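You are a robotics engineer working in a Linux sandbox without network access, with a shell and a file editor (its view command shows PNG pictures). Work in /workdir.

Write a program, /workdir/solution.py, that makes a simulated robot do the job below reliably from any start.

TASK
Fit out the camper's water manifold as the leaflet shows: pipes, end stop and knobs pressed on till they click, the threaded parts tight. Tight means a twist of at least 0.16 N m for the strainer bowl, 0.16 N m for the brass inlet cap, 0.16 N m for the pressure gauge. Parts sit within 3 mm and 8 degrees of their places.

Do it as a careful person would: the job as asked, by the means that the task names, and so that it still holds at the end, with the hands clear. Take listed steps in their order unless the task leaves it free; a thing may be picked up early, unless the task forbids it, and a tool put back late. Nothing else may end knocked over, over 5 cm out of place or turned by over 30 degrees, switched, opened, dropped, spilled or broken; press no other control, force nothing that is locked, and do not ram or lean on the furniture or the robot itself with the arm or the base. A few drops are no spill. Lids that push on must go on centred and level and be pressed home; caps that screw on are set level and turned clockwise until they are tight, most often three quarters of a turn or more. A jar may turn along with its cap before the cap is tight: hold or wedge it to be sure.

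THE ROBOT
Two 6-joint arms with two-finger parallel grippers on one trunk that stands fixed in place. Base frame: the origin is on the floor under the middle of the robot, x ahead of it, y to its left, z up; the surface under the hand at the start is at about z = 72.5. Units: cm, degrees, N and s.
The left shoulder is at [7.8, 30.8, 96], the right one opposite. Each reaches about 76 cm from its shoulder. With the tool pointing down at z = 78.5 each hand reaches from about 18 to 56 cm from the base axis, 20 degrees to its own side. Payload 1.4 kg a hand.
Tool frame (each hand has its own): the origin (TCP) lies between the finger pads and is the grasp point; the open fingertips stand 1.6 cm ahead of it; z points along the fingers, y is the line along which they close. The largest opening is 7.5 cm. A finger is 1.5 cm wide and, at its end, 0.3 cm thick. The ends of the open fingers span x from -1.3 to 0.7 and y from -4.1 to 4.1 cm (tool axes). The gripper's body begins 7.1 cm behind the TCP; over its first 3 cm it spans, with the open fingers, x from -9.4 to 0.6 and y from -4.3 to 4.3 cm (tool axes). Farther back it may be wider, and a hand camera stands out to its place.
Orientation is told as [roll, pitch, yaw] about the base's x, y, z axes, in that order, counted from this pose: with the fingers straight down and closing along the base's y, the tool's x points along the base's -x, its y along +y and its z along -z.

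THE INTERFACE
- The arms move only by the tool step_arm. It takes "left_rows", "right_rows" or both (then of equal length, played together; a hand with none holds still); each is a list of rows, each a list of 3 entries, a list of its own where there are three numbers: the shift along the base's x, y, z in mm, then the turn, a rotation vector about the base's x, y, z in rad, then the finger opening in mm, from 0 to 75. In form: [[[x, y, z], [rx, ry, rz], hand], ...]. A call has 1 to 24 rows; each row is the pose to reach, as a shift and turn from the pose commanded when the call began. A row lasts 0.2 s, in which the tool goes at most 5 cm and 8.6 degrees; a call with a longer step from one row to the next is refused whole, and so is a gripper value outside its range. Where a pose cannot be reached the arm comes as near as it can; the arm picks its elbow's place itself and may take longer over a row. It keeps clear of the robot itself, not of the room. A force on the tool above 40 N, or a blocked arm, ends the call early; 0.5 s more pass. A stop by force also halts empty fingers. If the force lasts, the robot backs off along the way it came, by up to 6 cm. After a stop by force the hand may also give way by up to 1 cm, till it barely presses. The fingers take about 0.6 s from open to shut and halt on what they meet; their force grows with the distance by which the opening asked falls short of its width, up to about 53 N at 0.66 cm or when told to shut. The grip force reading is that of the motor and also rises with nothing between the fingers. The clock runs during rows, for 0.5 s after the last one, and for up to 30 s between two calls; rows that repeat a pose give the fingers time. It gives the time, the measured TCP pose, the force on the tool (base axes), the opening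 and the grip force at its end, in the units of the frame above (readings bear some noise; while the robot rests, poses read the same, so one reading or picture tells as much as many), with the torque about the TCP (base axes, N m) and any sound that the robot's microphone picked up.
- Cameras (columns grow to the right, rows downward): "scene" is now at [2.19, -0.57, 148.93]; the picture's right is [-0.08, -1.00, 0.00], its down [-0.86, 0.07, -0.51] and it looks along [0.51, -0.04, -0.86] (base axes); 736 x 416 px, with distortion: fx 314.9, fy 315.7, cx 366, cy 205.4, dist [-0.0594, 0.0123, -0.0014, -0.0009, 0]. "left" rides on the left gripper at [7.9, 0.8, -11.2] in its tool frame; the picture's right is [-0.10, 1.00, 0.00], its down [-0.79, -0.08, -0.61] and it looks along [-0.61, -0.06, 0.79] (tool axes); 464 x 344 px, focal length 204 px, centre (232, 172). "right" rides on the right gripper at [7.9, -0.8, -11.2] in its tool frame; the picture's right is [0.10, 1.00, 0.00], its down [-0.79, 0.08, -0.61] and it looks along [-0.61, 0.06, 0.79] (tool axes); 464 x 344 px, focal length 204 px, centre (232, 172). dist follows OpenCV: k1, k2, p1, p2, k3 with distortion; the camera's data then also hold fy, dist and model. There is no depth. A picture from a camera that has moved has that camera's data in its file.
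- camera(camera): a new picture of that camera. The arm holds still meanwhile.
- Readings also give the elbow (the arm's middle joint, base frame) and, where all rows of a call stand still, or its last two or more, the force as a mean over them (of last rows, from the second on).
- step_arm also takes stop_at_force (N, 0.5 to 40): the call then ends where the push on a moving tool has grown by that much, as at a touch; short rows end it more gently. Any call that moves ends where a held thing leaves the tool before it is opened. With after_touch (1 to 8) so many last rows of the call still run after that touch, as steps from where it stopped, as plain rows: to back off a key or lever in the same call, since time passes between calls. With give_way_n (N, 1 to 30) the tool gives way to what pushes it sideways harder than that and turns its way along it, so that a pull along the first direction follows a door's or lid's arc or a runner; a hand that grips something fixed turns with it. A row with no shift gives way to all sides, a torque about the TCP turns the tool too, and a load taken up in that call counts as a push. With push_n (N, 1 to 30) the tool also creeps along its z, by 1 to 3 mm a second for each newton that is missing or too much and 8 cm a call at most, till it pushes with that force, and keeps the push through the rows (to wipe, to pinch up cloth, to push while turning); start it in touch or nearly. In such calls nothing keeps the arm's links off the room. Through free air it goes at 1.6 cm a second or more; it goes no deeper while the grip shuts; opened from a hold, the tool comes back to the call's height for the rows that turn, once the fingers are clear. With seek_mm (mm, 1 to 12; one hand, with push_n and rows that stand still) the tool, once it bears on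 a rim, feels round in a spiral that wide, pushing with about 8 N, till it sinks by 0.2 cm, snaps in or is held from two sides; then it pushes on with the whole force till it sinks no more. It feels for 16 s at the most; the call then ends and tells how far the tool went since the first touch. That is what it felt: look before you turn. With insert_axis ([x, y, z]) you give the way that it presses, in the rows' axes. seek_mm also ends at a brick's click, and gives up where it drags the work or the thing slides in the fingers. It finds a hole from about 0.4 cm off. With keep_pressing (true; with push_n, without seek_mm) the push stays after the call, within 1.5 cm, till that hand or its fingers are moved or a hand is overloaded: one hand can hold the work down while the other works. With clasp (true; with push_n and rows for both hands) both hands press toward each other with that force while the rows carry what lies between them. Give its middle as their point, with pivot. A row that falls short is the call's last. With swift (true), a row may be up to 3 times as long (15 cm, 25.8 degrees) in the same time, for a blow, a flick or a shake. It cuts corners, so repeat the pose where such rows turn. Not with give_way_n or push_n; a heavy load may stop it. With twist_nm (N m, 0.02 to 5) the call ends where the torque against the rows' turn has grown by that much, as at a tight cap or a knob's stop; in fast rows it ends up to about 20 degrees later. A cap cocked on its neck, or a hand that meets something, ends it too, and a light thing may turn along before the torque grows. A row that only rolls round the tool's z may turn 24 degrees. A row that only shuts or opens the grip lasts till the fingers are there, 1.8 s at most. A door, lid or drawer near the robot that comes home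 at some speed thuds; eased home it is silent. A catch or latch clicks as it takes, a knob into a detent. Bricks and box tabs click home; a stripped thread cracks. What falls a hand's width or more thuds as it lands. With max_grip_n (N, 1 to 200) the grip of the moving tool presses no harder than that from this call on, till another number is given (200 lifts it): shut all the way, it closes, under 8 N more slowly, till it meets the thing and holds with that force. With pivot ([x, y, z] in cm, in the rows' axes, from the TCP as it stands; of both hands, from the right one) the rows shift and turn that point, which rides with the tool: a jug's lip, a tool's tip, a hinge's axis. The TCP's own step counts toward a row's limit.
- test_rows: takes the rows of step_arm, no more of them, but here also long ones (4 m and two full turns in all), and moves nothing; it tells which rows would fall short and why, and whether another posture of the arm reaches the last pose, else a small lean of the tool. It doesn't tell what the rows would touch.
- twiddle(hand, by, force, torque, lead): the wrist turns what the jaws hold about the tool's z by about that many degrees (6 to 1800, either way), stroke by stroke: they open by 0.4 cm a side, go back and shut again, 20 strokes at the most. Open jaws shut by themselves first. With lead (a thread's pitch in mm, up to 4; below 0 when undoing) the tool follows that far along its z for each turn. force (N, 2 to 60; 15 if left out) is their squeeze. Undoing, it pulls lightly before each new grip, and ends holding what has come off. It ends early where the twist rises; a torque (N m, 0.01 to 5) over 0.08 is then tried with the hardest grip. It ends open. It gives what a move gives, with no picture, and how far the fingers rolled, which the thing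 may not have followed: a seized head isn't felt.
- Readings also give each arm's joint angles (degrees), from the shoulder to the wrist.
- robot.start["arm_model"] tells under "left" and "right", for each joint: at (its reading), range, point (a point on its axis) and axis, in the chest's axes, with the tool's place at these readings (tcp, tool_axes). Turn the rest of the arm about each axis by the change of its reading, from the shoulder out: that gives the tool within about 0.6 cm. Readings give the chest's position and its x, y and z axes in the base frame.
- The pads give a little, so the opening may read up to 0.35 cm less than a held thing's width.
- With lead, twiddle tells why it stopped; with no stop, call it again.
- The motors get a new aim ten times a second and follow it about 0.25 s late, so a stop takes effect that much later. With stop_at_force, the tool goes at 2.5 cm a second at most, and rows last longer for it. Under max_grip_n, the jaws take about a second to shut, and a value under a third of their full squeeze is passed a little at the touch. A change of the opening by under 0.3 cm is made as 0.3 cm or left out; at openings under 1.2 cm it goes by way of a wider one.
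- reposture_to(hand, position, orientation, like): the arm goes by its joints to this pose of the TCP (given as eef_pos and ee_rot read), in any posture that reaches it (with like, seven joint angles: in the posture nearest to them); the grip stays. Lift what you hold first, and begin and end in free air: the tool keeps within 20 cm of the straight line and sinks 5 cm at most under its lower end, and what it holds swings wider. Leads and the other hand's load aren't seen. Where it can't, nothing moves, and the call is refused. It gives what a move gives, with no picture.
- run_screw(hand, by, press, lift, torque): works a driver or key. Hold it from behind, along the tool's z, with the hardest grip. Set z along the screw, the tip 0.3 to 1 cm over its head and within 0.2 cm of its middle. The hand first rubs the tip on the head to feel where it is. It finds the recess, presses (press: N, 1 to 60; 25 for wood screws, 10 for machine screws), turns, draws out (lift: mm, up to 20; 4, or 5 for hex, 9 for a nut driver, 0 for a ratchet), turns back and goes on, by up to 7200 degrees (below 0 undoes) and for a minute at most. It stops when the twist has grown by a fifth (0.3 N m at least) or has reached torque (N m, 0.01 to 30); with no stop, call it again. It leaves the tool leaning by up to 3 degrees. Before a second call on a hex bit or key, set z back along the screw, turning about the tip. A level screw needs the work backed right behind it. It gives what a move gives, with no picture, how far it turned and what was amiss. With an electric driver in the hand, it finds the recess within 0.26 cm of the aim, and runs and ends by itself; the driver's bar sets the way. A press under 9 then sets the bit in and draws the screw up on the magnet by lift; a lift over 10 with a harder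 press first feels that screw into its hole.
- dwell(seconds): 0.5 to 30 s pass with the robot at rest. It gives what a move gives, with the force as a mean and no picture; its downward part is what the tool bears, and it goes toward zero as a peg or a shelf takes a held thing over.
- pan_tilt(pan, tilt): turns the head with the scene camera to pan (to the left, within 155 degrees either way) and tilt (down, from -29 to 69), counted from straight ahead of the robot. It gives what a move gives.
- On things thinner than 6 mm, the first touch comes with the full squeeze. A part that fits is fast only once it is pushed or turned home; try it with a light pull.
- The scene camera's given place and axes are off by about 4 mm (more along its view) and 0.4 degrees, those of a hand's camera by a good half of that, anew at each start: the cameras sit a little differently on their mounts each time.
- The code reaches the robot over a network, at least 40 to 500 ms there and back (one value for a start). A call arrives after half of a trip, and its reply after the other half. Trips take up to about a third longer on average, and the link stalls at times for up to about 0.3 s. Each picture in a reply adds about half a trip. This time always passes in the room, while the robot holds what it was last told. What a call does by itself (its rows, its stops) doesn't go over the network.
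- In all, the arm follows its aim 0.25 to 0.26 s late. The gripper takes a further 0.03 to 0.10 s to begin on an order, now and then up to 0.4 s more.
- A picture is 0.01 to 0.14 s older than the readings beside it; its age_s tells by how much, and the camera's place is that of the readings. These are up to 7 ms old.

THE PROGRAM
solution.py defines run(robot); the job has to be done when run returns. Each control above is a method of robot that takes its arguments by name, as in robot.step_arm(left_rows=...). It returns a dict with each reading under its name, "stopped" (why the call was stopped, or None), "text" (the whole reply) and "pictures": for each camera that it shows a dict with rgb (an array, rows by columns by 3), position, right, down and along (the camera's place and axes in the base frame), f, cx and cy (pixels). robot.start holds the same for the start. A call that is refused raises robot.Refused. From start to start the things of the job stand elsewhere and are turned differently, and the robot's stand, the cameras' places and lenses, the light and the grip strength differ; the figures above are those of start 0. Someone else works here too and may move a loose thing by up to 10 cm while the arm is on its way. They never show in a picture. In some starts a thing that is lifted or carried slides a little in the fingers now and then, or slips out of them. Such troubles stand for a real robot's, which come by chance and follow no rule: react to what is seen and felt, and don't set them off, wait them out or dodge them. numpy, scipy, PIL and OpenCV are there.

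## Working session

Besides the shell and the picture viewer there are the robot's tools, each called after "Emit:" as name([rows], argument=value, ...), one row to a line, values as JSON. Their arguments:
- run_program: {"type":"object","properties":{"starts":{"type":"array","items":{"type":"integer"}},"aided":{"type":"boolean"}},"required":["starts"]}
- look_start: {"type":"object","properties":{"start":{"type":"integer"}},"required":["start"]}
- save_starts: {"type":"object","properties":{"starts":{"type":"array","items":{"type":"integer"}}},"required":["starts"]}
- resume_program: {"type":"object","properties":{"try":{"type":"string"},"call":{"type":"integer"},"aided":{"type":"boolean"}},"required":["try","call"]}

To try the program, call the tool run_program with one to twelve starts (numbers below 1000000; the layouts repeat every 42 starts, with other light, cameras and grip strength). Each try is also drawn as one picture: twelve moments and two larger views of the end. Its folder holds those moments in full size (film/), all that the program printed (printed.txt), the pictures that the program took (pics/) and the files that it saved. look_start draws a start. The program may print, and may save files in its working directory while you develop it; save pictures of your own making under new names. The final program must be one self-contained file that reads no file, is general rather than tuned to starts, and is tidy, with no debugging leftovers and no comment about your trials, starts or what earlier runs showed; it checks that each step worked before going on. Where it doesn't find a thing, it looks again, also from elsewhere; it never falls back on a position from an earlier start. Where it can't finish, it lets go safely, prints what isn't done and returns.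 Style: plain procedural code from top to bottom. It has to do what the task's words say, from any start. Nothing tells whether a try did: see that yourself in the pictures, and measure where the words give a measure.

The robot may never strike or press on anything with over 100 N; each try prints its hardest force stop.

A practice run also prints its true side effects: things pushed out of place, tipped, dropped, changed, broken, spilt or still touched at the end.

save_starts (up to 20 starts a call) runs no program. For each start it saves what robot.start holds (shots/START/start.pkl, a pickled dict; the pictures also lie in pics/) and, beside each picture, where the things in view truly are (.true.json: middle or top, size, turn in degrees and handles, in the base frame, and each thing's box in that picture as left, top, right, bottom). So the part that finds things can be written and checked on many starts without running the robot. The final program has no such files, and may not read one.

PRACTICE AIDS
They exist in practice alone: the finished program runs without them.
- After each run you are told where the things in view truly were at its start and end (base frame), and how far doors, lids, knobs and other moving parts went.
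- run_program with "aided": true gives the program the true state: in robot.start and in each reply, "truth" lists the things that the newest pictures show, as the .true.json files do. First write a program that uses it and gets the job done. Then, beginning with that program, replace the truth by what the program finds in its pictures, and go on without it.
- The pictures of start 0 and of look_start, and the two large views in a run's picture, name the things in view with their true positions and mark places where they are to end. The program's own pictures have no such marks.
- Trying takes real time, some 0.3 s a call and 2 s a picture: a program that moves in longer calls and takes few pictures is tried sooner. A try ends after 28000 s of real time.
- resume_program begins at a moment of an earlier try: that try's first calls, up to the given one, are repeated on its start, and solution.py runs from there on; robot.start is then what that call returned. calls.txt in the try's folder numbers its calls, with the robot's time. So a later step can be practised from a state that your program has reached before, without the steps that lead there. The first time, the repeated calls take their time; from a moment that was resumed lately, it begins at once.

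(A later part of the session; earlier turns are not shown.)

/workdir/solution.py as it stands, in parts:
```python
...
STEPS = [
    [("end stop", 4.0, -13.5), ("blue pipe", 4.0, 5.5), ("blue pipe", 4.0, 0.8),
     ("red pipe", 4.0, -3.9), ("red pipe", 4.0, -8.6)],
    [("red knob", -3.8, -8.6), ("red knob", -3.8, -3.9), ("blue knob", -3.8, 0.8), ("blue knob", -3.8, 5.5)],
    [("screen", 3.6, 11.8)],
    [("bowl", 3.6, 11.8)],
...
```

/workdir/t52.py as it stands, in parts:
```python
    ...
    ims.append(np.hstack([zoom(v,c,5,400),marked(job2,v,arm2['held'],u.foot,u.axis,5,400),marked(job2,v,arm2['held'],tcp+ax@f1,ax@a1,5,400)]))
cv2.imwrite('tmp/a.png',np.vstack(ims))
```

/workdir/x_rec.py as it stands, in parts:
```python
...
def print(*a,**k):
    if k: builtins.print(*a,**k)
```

Emit:
run_program(starts=[40,41,2101,2105,2109,2113,2117,2122,2126,2130,2134,2138], aided=false)

```text
start 40: the program ran to its end; ended at 2283 s after 756 calls; force stops 0; side effects: none; picture: runs/041_start40/film.png
truly, at the start (base frame, cm): strainer screen middle [46.2, 17.7, 74.3], turned 91.0 degrees; blue pipe middle [55.5, -22.6, 76.3], turned -96.0 degrees; blue valve knob middle [52.2, 21.8, 73.6], turned -67.0 degrees; blue pipe middle [60.9, -23.2, 76.3], turned -96.0 degrees; blue valve knob middle [49.9, 28.2, 73.6], turned 169.0 degrees; red pipe middle [54.8, -29.1, 76.3], turned -96.0 degrees; red valve knob middle [43.6, 8.7, 73.6], turned -35.0 degrees; red pipe middle [60.2, -29.7, 76.3], turned -96.0 degrees; red valve knob middle [39.4, 30.5, 73.6], turned 83.0 degrees; end stop middle [49.3, -36.8, 73.5], turned 74.0 degrees; strainer bowl middle [42.8, -1.1, 74.7], turned 93.0 degrees; brass inlet cap middle [40.6, -15.1,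 73.2], turned 138.0 degrees; pressure gauge middle [70.0, -37.3, 74.2], turned -3.0 degrees; parts board middle [60.5, -26.4, 73.5], turned -96.0 degrees; manifold panel middle [59.3, -2.0, 75.4], turned -90.0 degrees
truly, at the end (base frame, cm): strainer screen middle [60.8, 10.2, 78.5], turned 95.0 degrees; blue pipe middle [61.7, -0.8, 79.4], turned -71.0 degrees; blue valve knob middle [53.9, -1.3, 78.4], turned -91.0 degrees; blue pipe middle [61.5, 3.9, 79.4], turned -75.0 degrees; blue valve knob middle [53.7, 3.4, 78.4], turned 131.0 degrees; red pipe middle [62.0, -5.5, 79.4], turned -72.0 degrees; red valve knob middle [54.5, -10.6, 78.4], turned -56.0 degrees; red pipe middle [62.3, -10.2, 79.4], turned -75.0 degrees; red valve knob middle [54.2, -5.9, 78.4], turned 45.0 degrees; end stop middle [62.5, -15.1, 78.0], turned -153.0 degrees; strainer bowl middle [60.7, 10.1, 78.9], turned 129.0 degrees; brass inlet cap middle [52.9, 9.7, 77.5], turned 178.0 degrees; pressure gauge middle [54.8, -16.0, 79.2], turned 38.0 degrees; pump head middle [47.5, -65.0, 75.0], turned -90.0 degrees

start 41: the program ran to its end; ended at 2175 s after 776 calls; force stops 0; side effects: none; picture: runs/041_start41/film.png
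truly, at the start (base frame, cm): strainer screen middle [39.4, 32.4, 74.3], turned -159.0 degrees; blue pipe middle [50.5, -25.9, 76.3], turned -81.0 degrees; blue valve knob middle [29.8, 18.4, 73.6], turned -57.0 degrees; blue pipe middle [55.8, -25.0, 76.3], turned -81.0 degrees; blue valve knob middle [35.6, 19.5, 73.6], turned -88.0 degrees; red pipe middle [51.6, -32.4, 76.3], turned -81.0 degrees; red valve knob middle [29.7, 4.2, 73.6], turned 116.0 degrees; red pipe middle [56.9, -31.5, 76.3], turned -81.0 degrees; red valve knob middle [33.5, 31.6, 73.6], turned -168.0 degrees; end stop middle [60.0, -39.1, 73.5], turned 155.0 degrees; strainer bowl middle [51.6, 24.6, 74.7], turned 72.0 degrees; brass inlet cap middle [49.5, -39.3, 73.2], turned -9.0 degrees; pressure gauge middle [62.4, -14.0, 74.2], turned 93.0 degrees; pump head middle [37.5, -65.0, 75.0], turned -90.0 degrees; furred valve plate middle [49.5, -66.0, 73.1], turned -90.0 degrees; manifold panel middle [49.3, -2.0, 75.4], turned -90.0 degrees
truly, at the end (base frame, cm): strainer screen middle [53.4, 9.5, 78.5], turned 174.0 degrees; blue pipe middle [53.6, 3.2, 79.4], turned -54.0 degrees; blue valve knob middle [45.9, 3.5, 78.4], turned -86.0 degrees; blue pipe middle [53.5, -1.4, 79.4], turned -55.0 degrees; blue valve knob middle [45.7, -1.2, 78.4], turned -120.0 degrees; red pipe middle [53.3, -10.8, 79.4], turned -57.0 degrees; red valve knob middle [45.5, -10.6, 78.4], turned 88.0 degrees; red pipe middle [53.4, -6.1, 79.4], turned -53.0 degrees; red valve knob middle [45.6, -5.9, 78.4], turned 136.0 degrees; end stop middle [53.1, -15.7, 78.0], turned 85.0 degrees; strainer bowl middle [53.4, 9.6, 78.9], turned 62.0 degrees; brass inlet cap middle [45.6, 9.8, 77.5], turned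 118.0 degrees; pressure gauge middle [45.3, -16.0, 79.2], turned 115.0 degrees; pump head middle [37.5, -65.0, 75.0], turned -90.0 degrees
Looking things over again, since the right arm was stopped: stopped in row 9 (right hand): the held thing left the tool; the commanded pose is now the measured one.

start 2101: the program ran to its end; ended at 2401 s after 840 calls; force stops 0; side effects: none; picture: runs/041_start2101/film.png
truly, at the start (base frame, cm): strainer screen middle [61.1, 27.7, 74.3], turned 134.0 degrees; blue valve knob middle [40.0, 27.8, 73.6], turned 172.0 degrees; blue valve knob middle [34.5, 31.9, 73.6], turned -108.0 degrees; red pipe middle [41.0, -26.6, 76.3], turned -123.0 degrees; red valve knob middle [53.9, 26.8, 73.6], turned -49.0 degrees; red pipe middle [45.5, -29.5, 76.3], turned -123.0 degrees; red valve knob middle [50.9, 38.0, 73.6], turned -120.0 degrees; end stop middle [66.8, -9.7, 73.5], turned -130.0 degrees; strainer bowl middle [38.3, 18.7, 74.7], turned -133.0 degrees; brass inlet cap middle [61.7, -21.2, 73.2], turned -159.0 degrees; pressure gauge middle [41.6, -7.1, 74.2], turned -78.0 degrees; parts board middle [47.3, -26.8, 73.5], turned -123.0 degrees; manifold panel middle [54.4, 3.0, 75.4], turned -90.0 degrees
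truly, at the end (base frame, cm): strainer screen middle [57.5, 14.6, 78.5], turned 105.0 degrees; blue pipe middle [57.5, 8.3, 79.4], turned -94.0 degrees; blue valve knob middle [49.4, 4.1, 78.4], turned 124.0 degrees; blue pipe middle [57.2, 3.6, 79.4], turned -95.0 degrees; blue valve knob middle [49.7, 8.7, 78.4], turned -167.0 degrees; red pipe middle [56.6, -5.8, 79.4], turned -107.0 degrees; red valve knob middle [49.1, -0.6, 78.4], turned -98.0 degrees; red pipe middle [56.9, -1.1, 79.4], turned -97.0 degrees; red valve knob middle [48.8, -5.3, 78.4], turned -170.0 degrees; end stop middle [56.3, -10.7, 78.0], turned -122.0 degrees; strainer bowl middle [57.5, 14.6, 78.9], turned -119.0 degrees; brass inlet cap middle [49.7, 15.1, 77.5], turned -105.0 degrees; pressure gauge middle [48.4, -10.7, 79.2], turned -67.0 degrees; pump head middle [42.5, -60.0, 75.0], turned -90.0 degrees
Looking things over again, since the screen is not where it was seen.

start 2105: the program ran to its end; ended at 2401 s after 768 calls; force stops 0; side effects: none; picture: runs/041_start2105/film.png
truly, at the start (base frame, cm): strainer screen middle [28.1, 23.7, 74.3], turned 121.0 degrees; blue pipe middle [48.7, -15.8, 76.3], turned -95.0 degrees; blue valve knob middle [42.1, 30.5, 73.6], turned -107.0 degrees; blue pipe middle [54.1, -16.3, 76.3], turned -95.0 degrees; blue valve knob middle [34.4, 38.2, 73.6], turned -68.0 degrees; red pipe middle [48.1, -22.3, 76.3], turned -95.0 degrees; red valve knob middle [34.6, 28.3, 73.6], turned 139.0 degrees; red pipe middle [53.4, -22.8, 76.3], turned -95.0 degrees; red valve knob middle [32.6, 46.4, 73.6], turned -19.0 degrees; end stop middle [60.6, -3.9, 73.5], turned 14.0 degrees; strainer bowl middle [46.7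, 42.1, 74.7], turned -33.0 degrees; brass inlet cap middle [33.1, 17.6, 73.2], turned 45.0 degrees; pressure gauge middle [37.1, -9.8, 74.2], turned -57.0 degrees; pump head middle [37.5, -55.0, 75.0], turned -90.0 degrees; manifold panel middle [49.4, 8.0, 75.4], turned -90.0 degrees; furred valve plate middle [49.5, -56.0, 73.1], turned -90.0 degrees
truly, at the end (base frame, cm): strainer screen middle [53.5, 19.5, 78.5], turned 152.0 degrees; blue pipe middle [53.6, 13.2, 79.4], turned -71.0 degrees; blue valve knob middle [45.6, 8.8, 78.4], turned -167.0 degrees; blue pipe middle [53.4, 8.5, 79.4], turned -74.0 degrees; blue valve knob middle [45.9, 13.5, 78.4], turned -144.0 degrees; red pipe middle [53.0, -0.9, 79.4], turned -75.0 degrees; red valve knob middle [45.4, 4.1, 78.4], turned 77.0 degrees; red pipe middle [53.2, 3.8, 79.4], turned -70.0 degrees; red valve knob middle [45.2, -0.6, 78.4], turned -94.0 degrees; end stop middle [52.8, -5.8, 78.0], turned -156.0 degrees; strainer bowl middle [53.5, 19.5, 78.9], turned -37.0 degrees; brass inlet cap middle [45.8, 19.8, 77.5], turned 106.0 degrees; pressure gauge middle [45.0, -6.0, 79.2], turned -6.0 degrees; pump head middle [37.5, -55.0, 75.0], turned -90.0 degrees; furred valve plate middle [49.5, -56.0, 73.1], turned -90.0 degrees; pump motor middle [48.5, -72.0, 78.8], turned -90.0 degrees
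Looking things over again, since the gauge is not where it was seen.

start 2109: the program ran to its end; ended at 2153 s after 739 calls; force stops 0; side effects: none; picture: runs/041_start2109/film.png
truly, at the start (base frame, cm): strainer screen middle [41.3, 14.7, 74.3], turned -150.0 degrees; blue pipe middle [49.5, -11.5, 76.3], turned -85.0 degrees; blue valve knob middle [51.0, 39.8, 73.6], turned -70.0 degrees; blue pipe middle [54.8, -11.1, 76.3], turned -85.0 degrees; blue valve knob middle [46.0, 48.8, 73.6], turned 119.0 degrees; red pipe middle [50.0, -18.1, 76.3], turned -85.0 degrees; red valve knob middle [41.2, 38.7, 73.6], turned 173.0 degrees; red pipe middle [55.4, -17.7, 76.3], turned -85.0 degrees; red valve knob middle [68.3, 50.3, 73.6], turned -76.0 degrees; end stop middle [60.7, -28.3, 73.5], turned 170.0 degrees; strainer bowl middle [58.2, 39.6, 74.7], turned -50.0 degrees; brass inlet cap middle [38.0, 5.4, 73.2], turned 59.0 degrees; pressure gauge middle [49.9, -24.3, 74.2], turned 176.0 degrees; pump head middle [42.5, -50.0, 75.0], turned -90.0 degrees; furred valve plate middle [54.5, -51.0, 73.1], turned -90.0 degrees; pump motor middle [53.5, -67.0, 78.8], turned -90.0 degrees
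truly, at the end (base frame, cm): strainer screen middle [58.4, 24.6, 78.5], turned -129.0 degrees; blue pipe middle [58.5, 18.3, 79.4], turned -56.0 degrees; blue valve knob middle [50.8, 18.6, 78.4], turned -144.0 degrees; blue pipe middle [58.4, 13.6, 79.4], turned -67.0 degrees; blue valve knob middle [50.6, 13.9, 78.4], turned 41.0 degrees; red pipe middle [58.2, 8.9, 79.4], turned -57.0 degrees; red valve knob middle [50.2, 4.5, 78.4], turned 126.0 degrees; red pipe middle [58.0, 4.2, 79.4], turned -69.0 degrees; red valve knob middle [50.4, 9.2, 78.4], turned -133.0 degrees; end stop middle [57.8, -0.7, 78.0], turned -130.0 degrees; strainer bowl middle [58.4, 24.6, 78.9], turned -54.0 degrees; brass inlet cap middle [50.6, 24.9, 77.5], turned 103.0 degrees; pressure gauge middle [50.0, -0.9, 79.2], turned 168.0 degrees; pump head middle [42.5, -50.0, 75.0], turned -90.0 degrees

start 2113: the program ran to its end; ended at 2509 s after 807 calls; force stops 0; side effects: none; picture: runs/041_start2113/film.png
truly, at the start (base frame, cm): strainer screen middle [47.5, 38.5, 74.3], turned 132.0 degrees; blue pipe middle [48.8, -23.1, 76.3], turned -88.0 degrees; blue valve knob middle [37.9, 6.8, 73.6], turned 93.0 degrees; blue pipe middle [54.2, -22.9, 76.3], turned -88.0 degrees; blue valve knob middle [62.9, 31.3, 73.6], turned -91.0 degrees; red pipe middle [49.0, -29.7, 76.3], turned -88.0 degrees; red valve knob middle [40.6, 17.7, 73.6], turned -22.0 degrees; red pipe middle [54.4, -29.5, 76.3], turned -88.0 degrees; red valve knob middle [47.6, 33.3, 73.6], turned 90.0 degrees; end stop middle [69.9, -18.8, 73.6], turned -45.0 degrees; strainer bowl middle [42.6, -0.9, 74.7], turned 159.0 degrees; brass inlet cap middle [59.3, -37.0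, 73.2], turned -100.0 degrees; pressure gauge middle [66.6, -36.9, 74.2], turned 42.0 degrees; pump head middle [47.5, -60.0, 75.0], turned -90.0 degrees; manifold panel middle [59.4, 3.0, 75.4], turned -90.0 degrees; parts board middle [54.3, -26.2, 73.5], turned -88.0 degrees
truly, at the end (base frame, cm): strainer screen middle [61.8, 14.7, 78.5], turned 110.0 degrees; blue pipe middle [62.2, 8.3, 79.4], turned -62.0 degrees; blue valve knob middle [54.4, 8.3, 78.4], turned 76.0 degrees; blue pipe middle [62.2, 3.6, 79.4], turned -66.0 degrees; blue valve knob middle [54.4, 3.6, 78.4], turned -142.0 degrees; red pipe middle [62.2, -1.1, 79.4], turned -61.0 degrees; red valve knob middle [54.4, -5.8, 78.4], turned -53.0 degrees; red pipe middle [62.2, -5.8, 79.4], turned -66.0 degrees; red valve knob middle [54.4, -1.1, 78.4], turned 3.0 degrees; end stop middle [62.2, -10.7, 78.0], turned -163.0 degrees; strainer bowl middle [61.8, 14.6, 78.9], turned -168.0 degrees; brass inlet cap middle [54.0, 14.6, 77.5], turned -37.0 degrees; pressure gauge middle [54.4, -11.2, 79.2], turned 88.0 degrees; pump head middle [47.5, -60.0, 75.0], turned -90.0 degrees

start 2117: the program ran to its end; ended at 2262 s after 750 calls; force stops 0; side effects: none; picture: runs/041_start2117/film.png
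truly, at the start (base frame, cm): strainer screen middle [50.3, 26.6, 74.3], turned -1.0 degrees; blue pipe middle [51.8, -27.8, 76.3], turned -125.0 degrees; blue valve knob middle [30.3, 19.2, 73.6], turned -119.0 degrees; blue pipe middle [56.2, -30.9, 76.3], turned -125.0 degrees; blue valve knob middle [33.3, 29.0, 73.6], turned 178.0 degrees; red pipe middle [48.0, -33.2, 76.3], turned -125.0 degrees; red valve knob middle [37.5, 15.0, 73.6], turned -124.0 degrees; red pipe middle [52.4, -36.3, 76.3], turned -125.0 degrees; red valve knob middle [49.5, 37.8, 73.6], turned -107.0 degrees; end stop middle [63.1, -10.6, 73.5], turned 128.0 degrees; strainer bowl middle [30.1, 1.7, 74.7], turned -162.0 degrees; brass inlet cap middle [37.0, 0.0, 73.2], turned 51.0 degrees; pressure gauge middle [26.9, -33.5, 74.2], turned -47.0 degrees; manifold panel middle [49.3, -2.0, 75.4], turned -90.0 degrees; parts board middle [54.3, -33.6, 73.5], turned -125.0 degrees
truly, at the end (base frame, cm): strainer screen middle [53.1, 9.6, 78.5], turned -14.0 degrees; blue pipe middle [53.7, 3.3, 79.4], turned -91.0 degrees; blue valve knob middle [45.9, 3.0, 78.4], turned -135.0 degrees; blue pipe middle [53.8, -1.4, 79.4], turned -91.0 degrees; blue valve knob middle [46.0, -1.7, 78.4], turned 145.0 degrees; red pipe middle [54.1, -10.8, 79.4], turned -94.0 degrees; red valve knob middle [46.3, -11.1, 78.4], turned -152.0 degrees; red pipe middle [54.0, -6.1, 79.4], turned -87.0 degrees; red valve knob middle [46.2, -6.4, 78.4], turned -160.0 degrees; end stop middle [54.3, -15.7, 78.0], turned -132.0 degrees; strainer bowl middle [53.1, 9.6, 78.9], turned -125.0 degrees; brass inlet cap middle [45.3, 9.3, 77.5], turned 129.0 degrees; pressure gauge middle [46.5, -16.5, 79.2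], turned 54.0 degrees; pump head middle [37.5, -65.0, 75.0], turned -90.0 degrees; furred valve plate middle [49.5, -66.0, 73.1], turned -90.0 degrees
Looking things over again, since the cap is not where it was seen.

start 2122: the program ran to its end; ended at 2248 s after 786 calls; force stops 0; side effects: none; picture: runs/041_start2122/film.png
truly, at the start (base frame, cm): strainer screen middle [31.1, 39.9, 74.3], turned -57.0 degrees; blue pipe middle [33.7, -22.1, 76.3], turned -80.0 degrees; blue valve knob middle [41.3, 30.6, 73.6], turned -113.0 degrees; blue pipe middle [39.0, -21.2, 76.3], turned -80.0 degrees; blue valve knob middle [47.6, 26.0, 73.6], turned 143.0 degrees; red pipe middle [34.8, -28.6, 76.3], turned -80.0 degrees; red valve knob middle [33.6, 15.9, 73.6], turned -65.0 degrees; red pipe middle [40.1, -27.7, 76.3], turned -80.0 degrees; red valve knob middle [51.8, 38.5, 73.6], turned 19.0 degrees; end stop middle [63.4, 0.0, 73.5], turned 173.0 degrees; strainer bowl middle [35.0, 32.7, 74.7], turned -7.0 degrees; brass inlet cap middle [31.5, -37.5, 73.2], turned -174.0 degrees; pressure gauge middle [64.4, -16.5, 74.2], turned -140.0 degrees; parts board middle [39.5, -24.5, 73.5], turned -80.0 degrees; manifold panel middle [49.3, 3.0, 75.4], turned -90.0 degrees
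truly, at the end (base frame, cm): strainer screen middle [52.0, 14.5, 78.5], turned -105.0 degrees; blue pipe middle [52.3, 8.2, 79.4], turned -42.0 degrees; blue valve knob middle [44.5, 8.4, 78.4], turned -174.0 degrees; blue pipe middle [52.2, 3.5, 79.4], turned -66.0 degrees; blue valve knob middle [44.4, 3.7, 78.4], turned 96.0 degrees; red pipe middle [51.9, -5.9, 79.4], turned -59.0 degrees; red valve knob middle [44.1, -5.7, 78.4], turned -89.0 degrees; red pipe middle [52.1, -1.2, 79.4], turned -45.0 degrees; red valve knob middle [44.3, -1.0, 78.4], turned -46.0 degrees; end stop middle [51.8, -10.8, 78.0], turned 124.0 degrees; strainer bowl middle [52.1, 14.5, 78.9], turned 27.0 degrees; brass inlet cap middle [44.3, 14.7, 77.5], turned -143.0 degrees; pressure gauge middle [44.0, -11.1, 79.2], turned -112.0 degrees; pump head middle [37.5, -60.0, 75.0], turned -90.0 degrees; furred valve plate middle [49.5, -61.0, 73.1], turned -90.0 degrees
Looking things over again, since the bowl is not where it was seen.

start 2126: the program ran to its end; ended at 1997 s after 716 calls; force stops 0; side effects: none; picture: runs/041_start2126/film.png
truly, at the start (base frame, cm): strainer screen middle [39.8, 37.9, 74.3], turned -100.0 degrees; blue pipe middle [51.0, -23.6, 76.3], turned -105.0 degrees; blue valve knob middle [35.9, 13.7, 73.6], turned 15.0 degrees; blue pipe middle [56.2, -24.9, 76.3], turned -105.0 degrees; blue valve knob middle [45.9, 28.2, 73.6], turned -21.0 degrees; red pipe middle [49.4, -29.9, 76.3], turned -105.0 degrees; red valve knob middle [41.5, 19.3, 73.6], turned 147.0 degrees; red pipe middle [54.6, -31.3, 76.3], turned -105.0 degrees; red valve knob middle [30.3, 24.2, 73.6], turned -54.0 degrees; end stop middle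 [69.2, -36.5, 73.6], turned -57.0 degrees; strainer bowl middle [34.6, 6.6, 74.7], turned 131.0 degrees; brass inlet cap middle [34.0, -15.5, 73.2], turned 169.0 degrees; pressure gauge middle [36.6, -31.6, 74.2], turned -14.0 degrees; pump head middle [37.5, -65.0, 75.0], turned -90.0 degrees; manifold panel middle [49.3, -2.0, 75.4], turned -90.0 degrees; furred valve plate middle [49.5, -66.0, 73.1], turned -90.0 degrees
truly, at the end (base frame, cm): strainer screen middle [53.0, 9.5, 78.5], turned -138.0 degrees; blue pipe middle [53.1, -1.4, 79.4], turned -81.0 degrees; blue valve knob middle [45.4, 3.5, 78.4], turned -10.0 degrees; blue pipe middle [53.2, 3.3, 79.4], turned -76.0 degrees; blue valve knob middle [45.3, -1.2, 78.4], turned -65.0 degrees; red pipe middle [52.8, -10.8, 79.4], turned -82.0 degrees; red valve knob middle [45.0, -10.6, 78.4], turned 119.0 degrees; red pipe middle [52.9, -6.1, 79.4], turned -77.0 degrees; red valve knob middle [45.1, -5.9, 78.4], turned -60.0 degrees; end stop middle [52.7, -15.7, 78.0], turned 163.0 degrees; strainer bowl middle [53.0, 9.6, 78.9], turned 155.0 degrees; brass inlet cap middle [45.2, 9.8, 77.5], turned -149.0 degrees; pressure gauge middle [44.9, -16.0, 79.2], turned 25.0 degrees; pump head middle [37.5, -65.0, 75.0], turned -90.0 degrees; furred valve plate middle [49.5, -66.0, 73.1], turned -90.0 degrees

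start 2130: the program ran to its end; ended at 2017 s after 732 calls; force stops 0; side effects: none; picture: runs/041_start2130/film.png
truly, at the start (base frame, cm): strainer screen middle [29.9, 29.1, 74.3], turned -115.0 degrees; blue pipe middle [37.9, -21.7, 76.3], turned -110.0 degrees; blue valve knob middle [32.2, 17.9, 73.6], turned -86.0 degrees; blue pipe middle [42.9, -23.5, 76.3], turned -110.0 degrees; blue valve knob middle [49.8, 32.7, 73.6], turned -150.0 degrees; red pipe middle [35.7, -27.9, 76.3], turned -110.0 degrees; red valve knob middle [45.6, 23.7, 73.6], turned -80.0 degrees; red pipe middle [40.7, -29.7, 76.3], turned -110.0 degrees; red valve knob middle [37.8, 34.6, 73.6], turned -80.0 degrees; end stop middle [58.2, -31.2, 73.5], turned 119.0 degrees; strainer bowl middle [58.3, 26.3, 74.7], turned 38.0 degrees; brass inlet cap middle [35.6, -11.6, 73.2], turned 90.0 degrees; pressure gauge middle [61.3, -23.2, 74.2], turned -72.0 degrees; parts board middle [41.8, -26.6, 73.5], turned -110.0 degrees; manifold panel middle [49.4, 3.0, 75.4], turned -90.0 degrees
truly, at the end (base frame, cm): strainer screen middle [52.6, 14.3, 78.5], turned -87.0 degrees; blue pipe middle [53.0, 3.4, 79.4], turned -90.0 degrees; blue valve knob middle [45.2, 8.1, 78.4], turned -117.0 degrees; blue pipe middle [53.0, 8.1, 79.4], turned -82.0 degrees; blue valve knob middle [45.2, 3.4, 78.4], turned 158.0 degrees; red pipe middle [52.9, -6.0, 79.4], turned -81.0 degrees; red valve knob middle [45.2, -1.3, 78.4], turned -121.0 degrees; red pipe middle [53.0, -1.3, 79.4], turned -77.0 degrees; red valve knob middle [45.1, -6.0, 78.4], turned -128.0 degrees; end stop middle [52.9, -10.9, 78.0], turned -167.0 degrees; strainer bowl middle [52.6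, 14.4, 78.9], turned 34.0 degrees; brass inlet cap middle [44.8, 14.4, 77.5], turned 135.0 degrees; pressure gauge middle [45.1, -11.4, 79.2], turned -41.0 degrees; pump head middle [37.5, -60.0, 75.0], turned -90.0 degrees; furred valve plate middle [49.5, -61.0, 73.1], turned -90.0 degrees

start 2134: the program ran to its end; ended at 2220 s after 776 calls; force stops 0; side effects: none; picture: runs/041_start2134/film.png
truly, at the start (base frame, cm): strainer screen middle [42.1, 7.7, 74.3], turned -161.0 degrees; blue pipe middle [50.3, -23.8, 76.3], turned -84.0 degrees; blue valve knob middle [39.9, 20.5, 73.6], turned -63.0 degrees; blue pipe middle [55.6, -23.3, 76.3], turned -84.0 degrees; blue valve knob middle [64.8, 19.9, 73.6], turned 94.0 degrees; red pipe middle [51.0, -30.4, 76.3], turned -84.0 degrees; red valve knob middle [56.2, 21.5, 73.6], turned -79.0 degrees; red pipe middle [56.3, -29.8, 76.3], turned -84.0 degrees; red valve knob middle [48.1, 32.1, 73.6], turned -91.0 degrees; end stop middle [66.9, 8.3, 73.5], turned 131.0 degrees; strainer bowl middle [73.8, 29.6, 74.7], turned -65.0 degrees; brass inlet cap middle [37.6, 0.2, 73.2], turned 33.0 degrees; pressure gauge middle [36.9, -32.3, 74.2], turned -135.0 degrees; pump head middle [42.5, -65.0, 75.0], turned -90.0 degrees; manifold panel middle [54.3, -2.0, 75.4], turned -90.0 degrees; furred valve plate middle [54.5, -66.0, 73.1], turned -90.0 degrees
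truly, at the end (base frame, cm): strainer screen middle [57.2, 8.3, 78.5], turned -150.0 degrees; blue pipe middle [57.8, 2.0, 79.4], turned -56.0 degrees; blue valve knob middle [50.0, -2.8, 78.4], turned -99.0 degrees; blue pipe middle [57.8, -2.7, 79.4], turned -65.0 degrees; blue valve knob middle [50.0, 1.9, 78.4], turned 57.0 degrees; red pipe middle [57.9, -12.1, 79.4], turned -63.0 degrees; red valve knob middle [50.1, -12.2, 78.4], turned -111.0 degrees; red pipe middle [57.8, -7.4, 79.4], turned -62.0 degrees; red valve knob middle [50.0, -7.5, 78.4], turned -140.0 degrees; end stop middle [57.9, -17.0, 78.0], turned 137.0 degrees; strainer bowl middle [57.3, 8.3, 78.9], turned -71.0 degrees; brass inlet cap middle [49.5, 8.2, 77.5], turned 48.0 degrees; pressure gauge middle [50.1, -17.6, 79.2], turned -93.0 degrees; pump head middle [42.5, -65.0, 75.0], turned -90.0 degrees
Looking things over again, since the end stop is not where it was seen.

start 2138: the program ran to its end; ended at 2509 s after 926 calls; force stops 0; side effects: none; picture: runs/041_start2138/film.png
truly, at the start (base frame, cm): strainer screen middle [32.5, 8.7, 74.3], turned -165.0 degrees; blue pipe middle [42.7, -19.8, 76.3], turned -90.0 degrees; blue valve knob middle [29.8, 25.1, 73.6], turned -69.0 degrees; blue pipe middle [48.1, -19.7, 76.3], turned -90.0 degrees; blue valve knob middle [49.3, 26.5, 73.6], turned -86.0 degrees; red pipe middle [42.7, -26.4, 76.3], turned -90.0 degrees; red valve knob middle [38.3, 26.1, 73.6], turned -15.0 degrees; red pipe middle [48.1, -26.3, 76.3], turned -90.0 degrees; red valve knob middle [42.7, 38.7, 73.6], turned -59.0 degrees; end stop middle [61.8, 10.8, 73.5], turned -93.0 degrees; strainer bowl middle [55.4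, 26.9, 74.7], turned 85.0 degrees; brass inlet cap middle [27.8, 3.2, 73.2], turned 128.0 degrees; pressure gauge middle [54.9, -33.0, 74.2], turned -107.0 degrees; parts board middle [48.1, -23.0, 73.5], turned -90.0 degrees; manifold panel middle [49.4, 3.0, 75.4], turned -90.0 degrees; pump head middle [37.5, -60.0, 75.0], turned -90.0 degrees
truly, at the end (base frame, cm): strainer screen middle [53.0, 14.5, 78.5], turned -142.0 degrees; blue pipe middle [52.9, 3.5, 79.4], turned -76.0 degrees; blue valve knob middle [45.4, 8.5, 78.4], turned -119.0 degrees; blue pipe middle [53.1, 8.2, 79.4], turned -67.0 degrees; blue valve knob middle [45.1, 3.8, 78.4], turned -139.0 degrees; red pipe middle [52.5, -5.9, 79.4], turned -71.0 degrees; red valve knob middle [44.9, -0.9, 78.4], turned -61.0 degrees; red pipe middle [52.7, -1.2, 79.4], turned -68.0 degrees; red valve knob middle [44.7, -5.6, 78.4], turned -122.0 degrees; end stop middle [52.3, -10.8, 78.0], turned -97.0 degrees; strainer bowl middle [53.0, 14.5, 78.9], turned 67.0 degrees; brass inlet cap middle [45.2, 14.8, 77.5], turned -165.0 degrees; pressure gauge middle [44.5, -11.0, 79.2], turned -78.0 degrees; pump head middle [37.5, -60.0, 75.0], turned -90.0 degrees; furred valve plate middle [49.5, -61.0, 73.1], turned -90.0 degrees
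Looking things over again, since the end stop has turned in the fingers.
```

```bash
cd /workdir; ls runs/041_start41 | head; tail -32 runs/041_start41/calls.txt | cut -c1-200; grep -n -i "left the tool\|thud\|crack" runs/041_start*/calls.txt | cut -c1-220 | head
```

```text
calls.txt
film
film.png
pics
printed.txt
solution.py
745 2096.5 s step_arm
746 2098.3 s step_arm
747 2102.7 s step_arm
748 2106.9 s step_arm
749 2108.2 s step_arm
750 2111.8 s step_arm
751 2115.4 s step_arm
752 2119.8 s step_arm
753 2119.9 s camera
754 2121.4 s step_arm
755 2123.2 s step_arm
756 2127.6 s step_arm
757 2133.0 s step_arm
758 2134.4 s step_arm
759 2138.0 s step_arm
760 2141.6 s step_arm
761 2145.9 s step_arm
762 2146.0 s camera
763 2147.5 s step_arm
764 2149.3 s step_arm
765 2150.7 s step_arm
766 2151.7 s step_arm
767 2156.1 s step_arm
768 2156.2 s camera
769 2157.7 s step_arm
770 2159.4 s step_arm
771 2160.8 s step_arm
772 2164.0 s step_arm
773 2164.1 s camera
774 2168.0 s step_arm
775 2171.4 s step_arm
776 2174.6 s step_arm
```

View /workdir/runs/041_start41/film.png

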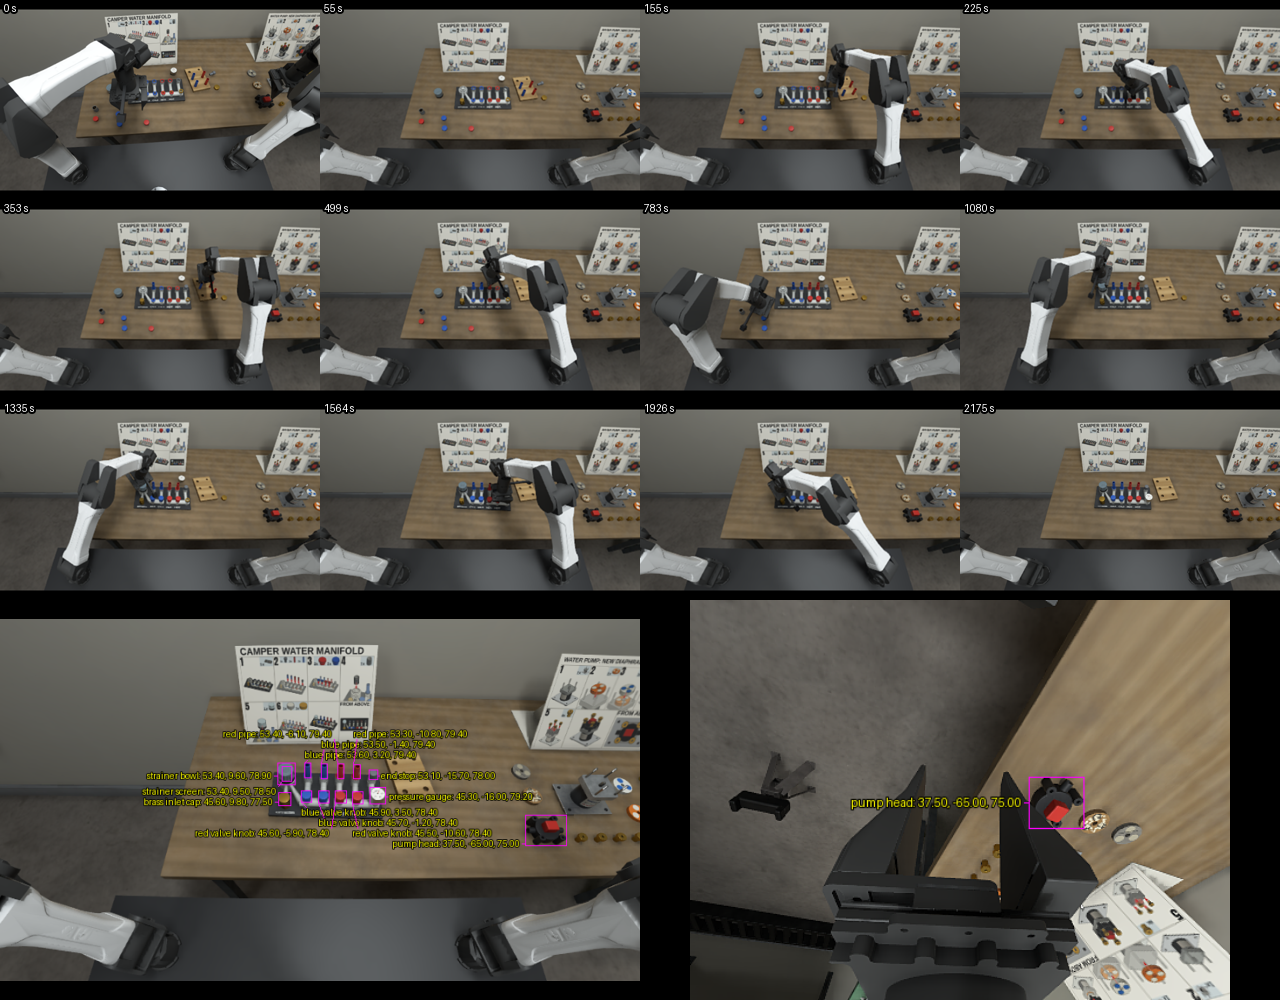

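```bash
cd /workdir && export OMP_NUM_THREADS=1 && cat > t58.py <<'E'
import numpy as np,glob,re
from solution import STEPS
K=['screen','blue pipe','blue knob','blue pipe','blue knob','red pipe','red knob','red pipe','red knob','end stop','bowl','cap','gauge']
D={40:"60.8 10.2 61.7 -0.8 53.9 -1.3 61.5 3.9 53.7 3.4 62.0 -5.5 54.5 -10.6 62.3 -10.2 54.2 -5.9 62.5 -15.1 60.7 10.1 52.9 9.7 54.8 -16.0",
41:"53.4 9.5 53.6 3.2 45.9 3.5 53.5 -1.4 45.7 -1.2 53.3 -10.8 45.5 -10.6 53.4 -6.1 45.6 -5.9 53.1 -15.7 53.4 9.6 45.6 9.8 45.3 -16.0",
2101:"57.5 14.6 57.5 8.3 49.4 4.1 57.2 3.6 49.7 8.7 56.6 -5.8 49.1 -0.6 56.9 -1.1 48.8 -5.3 56.3 -10.7 57.5 14.6 49.7 15.1 48.4 -10.7",
2105:"53.5 19.5 53.6 13.2 45.6 8.8 53.4 8.5 45.9 13.5 53.0 -0.9 45.4 4.1 53.2 3.8 45.2 -0.6 52.8 -5.8 53.5 19.5 45.8 19.8 45.0 -6.0",
2109:"58.4 24.6 58.5 18.3 50.8 18.6 58.4 13.6 50.6 13.9 58.2 8.9 50.2 4.5 58.0 4.2 50.4 9.2 57.8 -0.7 58.4 24.6 50.6 24.9 50.0 -0.9",
2113:"61.8 14.7 62.2 8.3 54.4 8.3 62.2 3.6 54.4 3.6 62.2 -1.1 54.4 -5.8 62.2 -5.8 54.4 -1.1 62.2 -10.7 61.8 14.6 54.0 14.6 54.4 -11.2",
2117:"53.1 9.6 53.7 3.3 45.9 3.0 53.8 -1.4 46.0 -1.7 54.1 -10.8 46.3 -11.1 54.0 -6.1 46.2 -6.4 54.3 -15.7 53.1 9.6 45.3 9.3 46.5 -16.5",
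2122:"52.0 14.5 52.3 8.2 44.5 8.4 52.2 3.5 44.4 3.7 51.9 -5.9 44.1 -5.7 52.1 -1.2 44.3 -1.0 51.8 -10.8 52.1 14.5 44.3 14.7 44.0 -11.1",
2126:"53.0 9.5 53.1 -1.4 45.4 3.5 53.2 3.3 45.3 -1.2 52.8 -10.8 45.0 -10.6 52.9 -6.1 45.1 -5.9 52.7 -15.7 53.0 9.6 45.2 9.8 44.9 -16.0",
2130:"52.6 14.3 53.0 3.4 45.2 8.1 53.0 8.1 45.2 3.4 52.9 -6.0 45.2 -1.3 53.0 -1.3 45.1 -6.0 52.9 -10.9 52.6 14.4 44.8 14.4 45.1 -11.4",
2134:"57.2 8.3 57.8 2.0 50.0 -2.8 57.8 -2.7 50.0 1.9 57.9 -12.1 50.1 -12.2 57.8 -7.4 50.0 -7.5 57.9 -17.0 57.3 8.3 49.5 8.2 50.1 -17.6",
2138:"53.0 14.5 52.9 3.5 45.4 8.5 53.1 8.2 45.1 3.8 52.5 -5.9 44.9 -0.9 52.7 -1.2 44.7 -5.6 52.3 -10.8 53.0 14.5 45.2 14.8 44.5 -11.0"}
S=sorted([s for st in STEPS for s in st],key=lambda s:(s[0],s[2]));s=np.array([complex(*x[1:]) for x in S]);s-=s.mean()
for n,t in D.items():
    P=np.array(t.split(),float).reshape(-1,2);p=np.array([complex(*x[1]) for x in sorted(zip(K,map(tuple,P)),key=lambda x:(x[0],x[1][1]))]);p-=p.mean()
    r=np.vdot(s,p);r/=abs(r);print(n,'worst offset mm %.1f'%(10*abs(p-r*s).max()),'panel turn %.1f'%np.degrees(np.angle(r)),end=' | ')
print()
M=[]
for f in glob.glob('runs/03[578]_*/out.txt'):
    L=open(f).read().split('\n')
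    for i,l in enumerate(L):
        if re.search('SITS (bowl|cap|gauge)',l) and any('stroke' in x for x in L[i-2:i]):
            pr=[x.split() for x in L[max(i-9,0):i] if 'probe' in x][-2:];M.append([max(float(x[3]) for x in pr),5-min(float(x[2]) for x in pr)])
M=np.array(M);print(len(M),'last probes: moment min/median',M[:,0].min(),np.median(M[:,0]),'wrist short deg',M[:,1].min(),np.median(M[:,1]))
E
python t58.py; for s in 41 2101 2105 2117 2122 2134 2138; do echo $s $(ls runs/041_start$s/pics | grep "scene.*png"); done
```

```text
40 worst offset mm 0.9 panel turn 3.2 | 41 worst offset mm 0.9 panel turn -1.5 | 2101 worst offset mm 0.7 panel turn -3.7 | 2105 worst offset mm 0.9 panel turn -2.5 | 2109 worst offset mm 0.6 panel turn -2.2 | 2113 worst offset mm 0.9 panel turn 0.0 | 2117 worst offset mm 0.5 panel turn 1.8 | 2122 worst offset mm 0.7 panel turn -1.5 | 2126 worst offset mm 0.9 panel turn -1.6 | 2130 worst offset mm 0.8 panel turn -0.2 | 2134 worst offset mm 0.9 panel turn 0.5 | 2138 worst offset mm 0.8 panel turn -2.5 | 
105 last probes: moment min/median 0.26 0.67 wrist short deg 2.13 3.88
41 000_scene.png 006_scene.png 708_scene.png
2101 000_scene.png 006_scene.png 393_scene.png
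2105 000_scene.png 007_scene.png 539_scene.png
2117 000_scene.png 007_scene.png 703_scene.png
2122 000_scene.png 007_scene.png 436_scene.png
2134 000_scene.png 006_scene.png 050_scene.png
2138 000_scene.png 006_scene.png 097_scene.png
```

```bash
cd /workdir && python - <<'E'
import cv2,glob,numpy as np
rows=[]
for s,n in ((41,708),(2101,393),(2105,539),(2117,703),(2122,436),(2134,50),(2138,97)):
    fs=sorted(glob.glob(f'runs/041_start{s}/pics/*.png'));num=lambda f:int(f.split('/')[-1][:3])
    sc=[f for f in fs if 'scene' in f];h=[f for f in fs if 'scene' not in f and num(f)<n][-2:]
    ims=[cv2.imread(f)[30:260,170:570] for f in sc[1:3]]+[cv2.imread(f) for f in h]
    ims=[cv2.resize(i,(int(i.shape[1]*200/i.shape[0]),200),interpolation=cv2.INTER_AREA) for i in ims]
    r=np.hstack(ims);cv2.putText(r,str(s),(3,16),0,.6,(0,255,255),2);rows.append(r)
cv2.imwrite('tmp/a.png',np.vstack(rows))
E
```

```text
(no output)
```

View /workdir/tmp/a.png

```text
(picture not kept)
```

```bash
cd /workdir && ls runs/041_start2105/film; sed -n '531,539p' runs/041_start2105/calls.txt; python - <<'E'
import cv2,glob,numpy as np
fs=sorted(glob.glob('runs/041_start2105/film/*.png'))[:12]
ims=[cv2.resize(cv2.imread(f),(736,416))[130:330,200:500] for f in fs]
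for i,f in zip(ims,fs): cv2.putText(i,f.split('/')[-1][:14],(3,16),0,.5,(0,255,255),1)
cv2.imwrite('tmp/a.png',np.vstack([np.hstack(ims[i:i+4]) for i in (4,8)]))
E
```

```text
00_0s.png
01_62s.png
02_171s.png
03_238s.png
04_370s.png
05_577s.png
06_896s.png
07_1172s.png
08_1442s.png
09_1646s.png
10_2029s.png
11_2401s.png
531 1682.2 s step_arm
532 1687.2 s step_arm
533 1691.9 s step_arm
534 1692.2 s camera
535 1697.1 s step_arm
536 1697.4 s camera
537 1702.9 s step_arm
538 1705.6 s step_arm
539 1709.0 s step_arm
```

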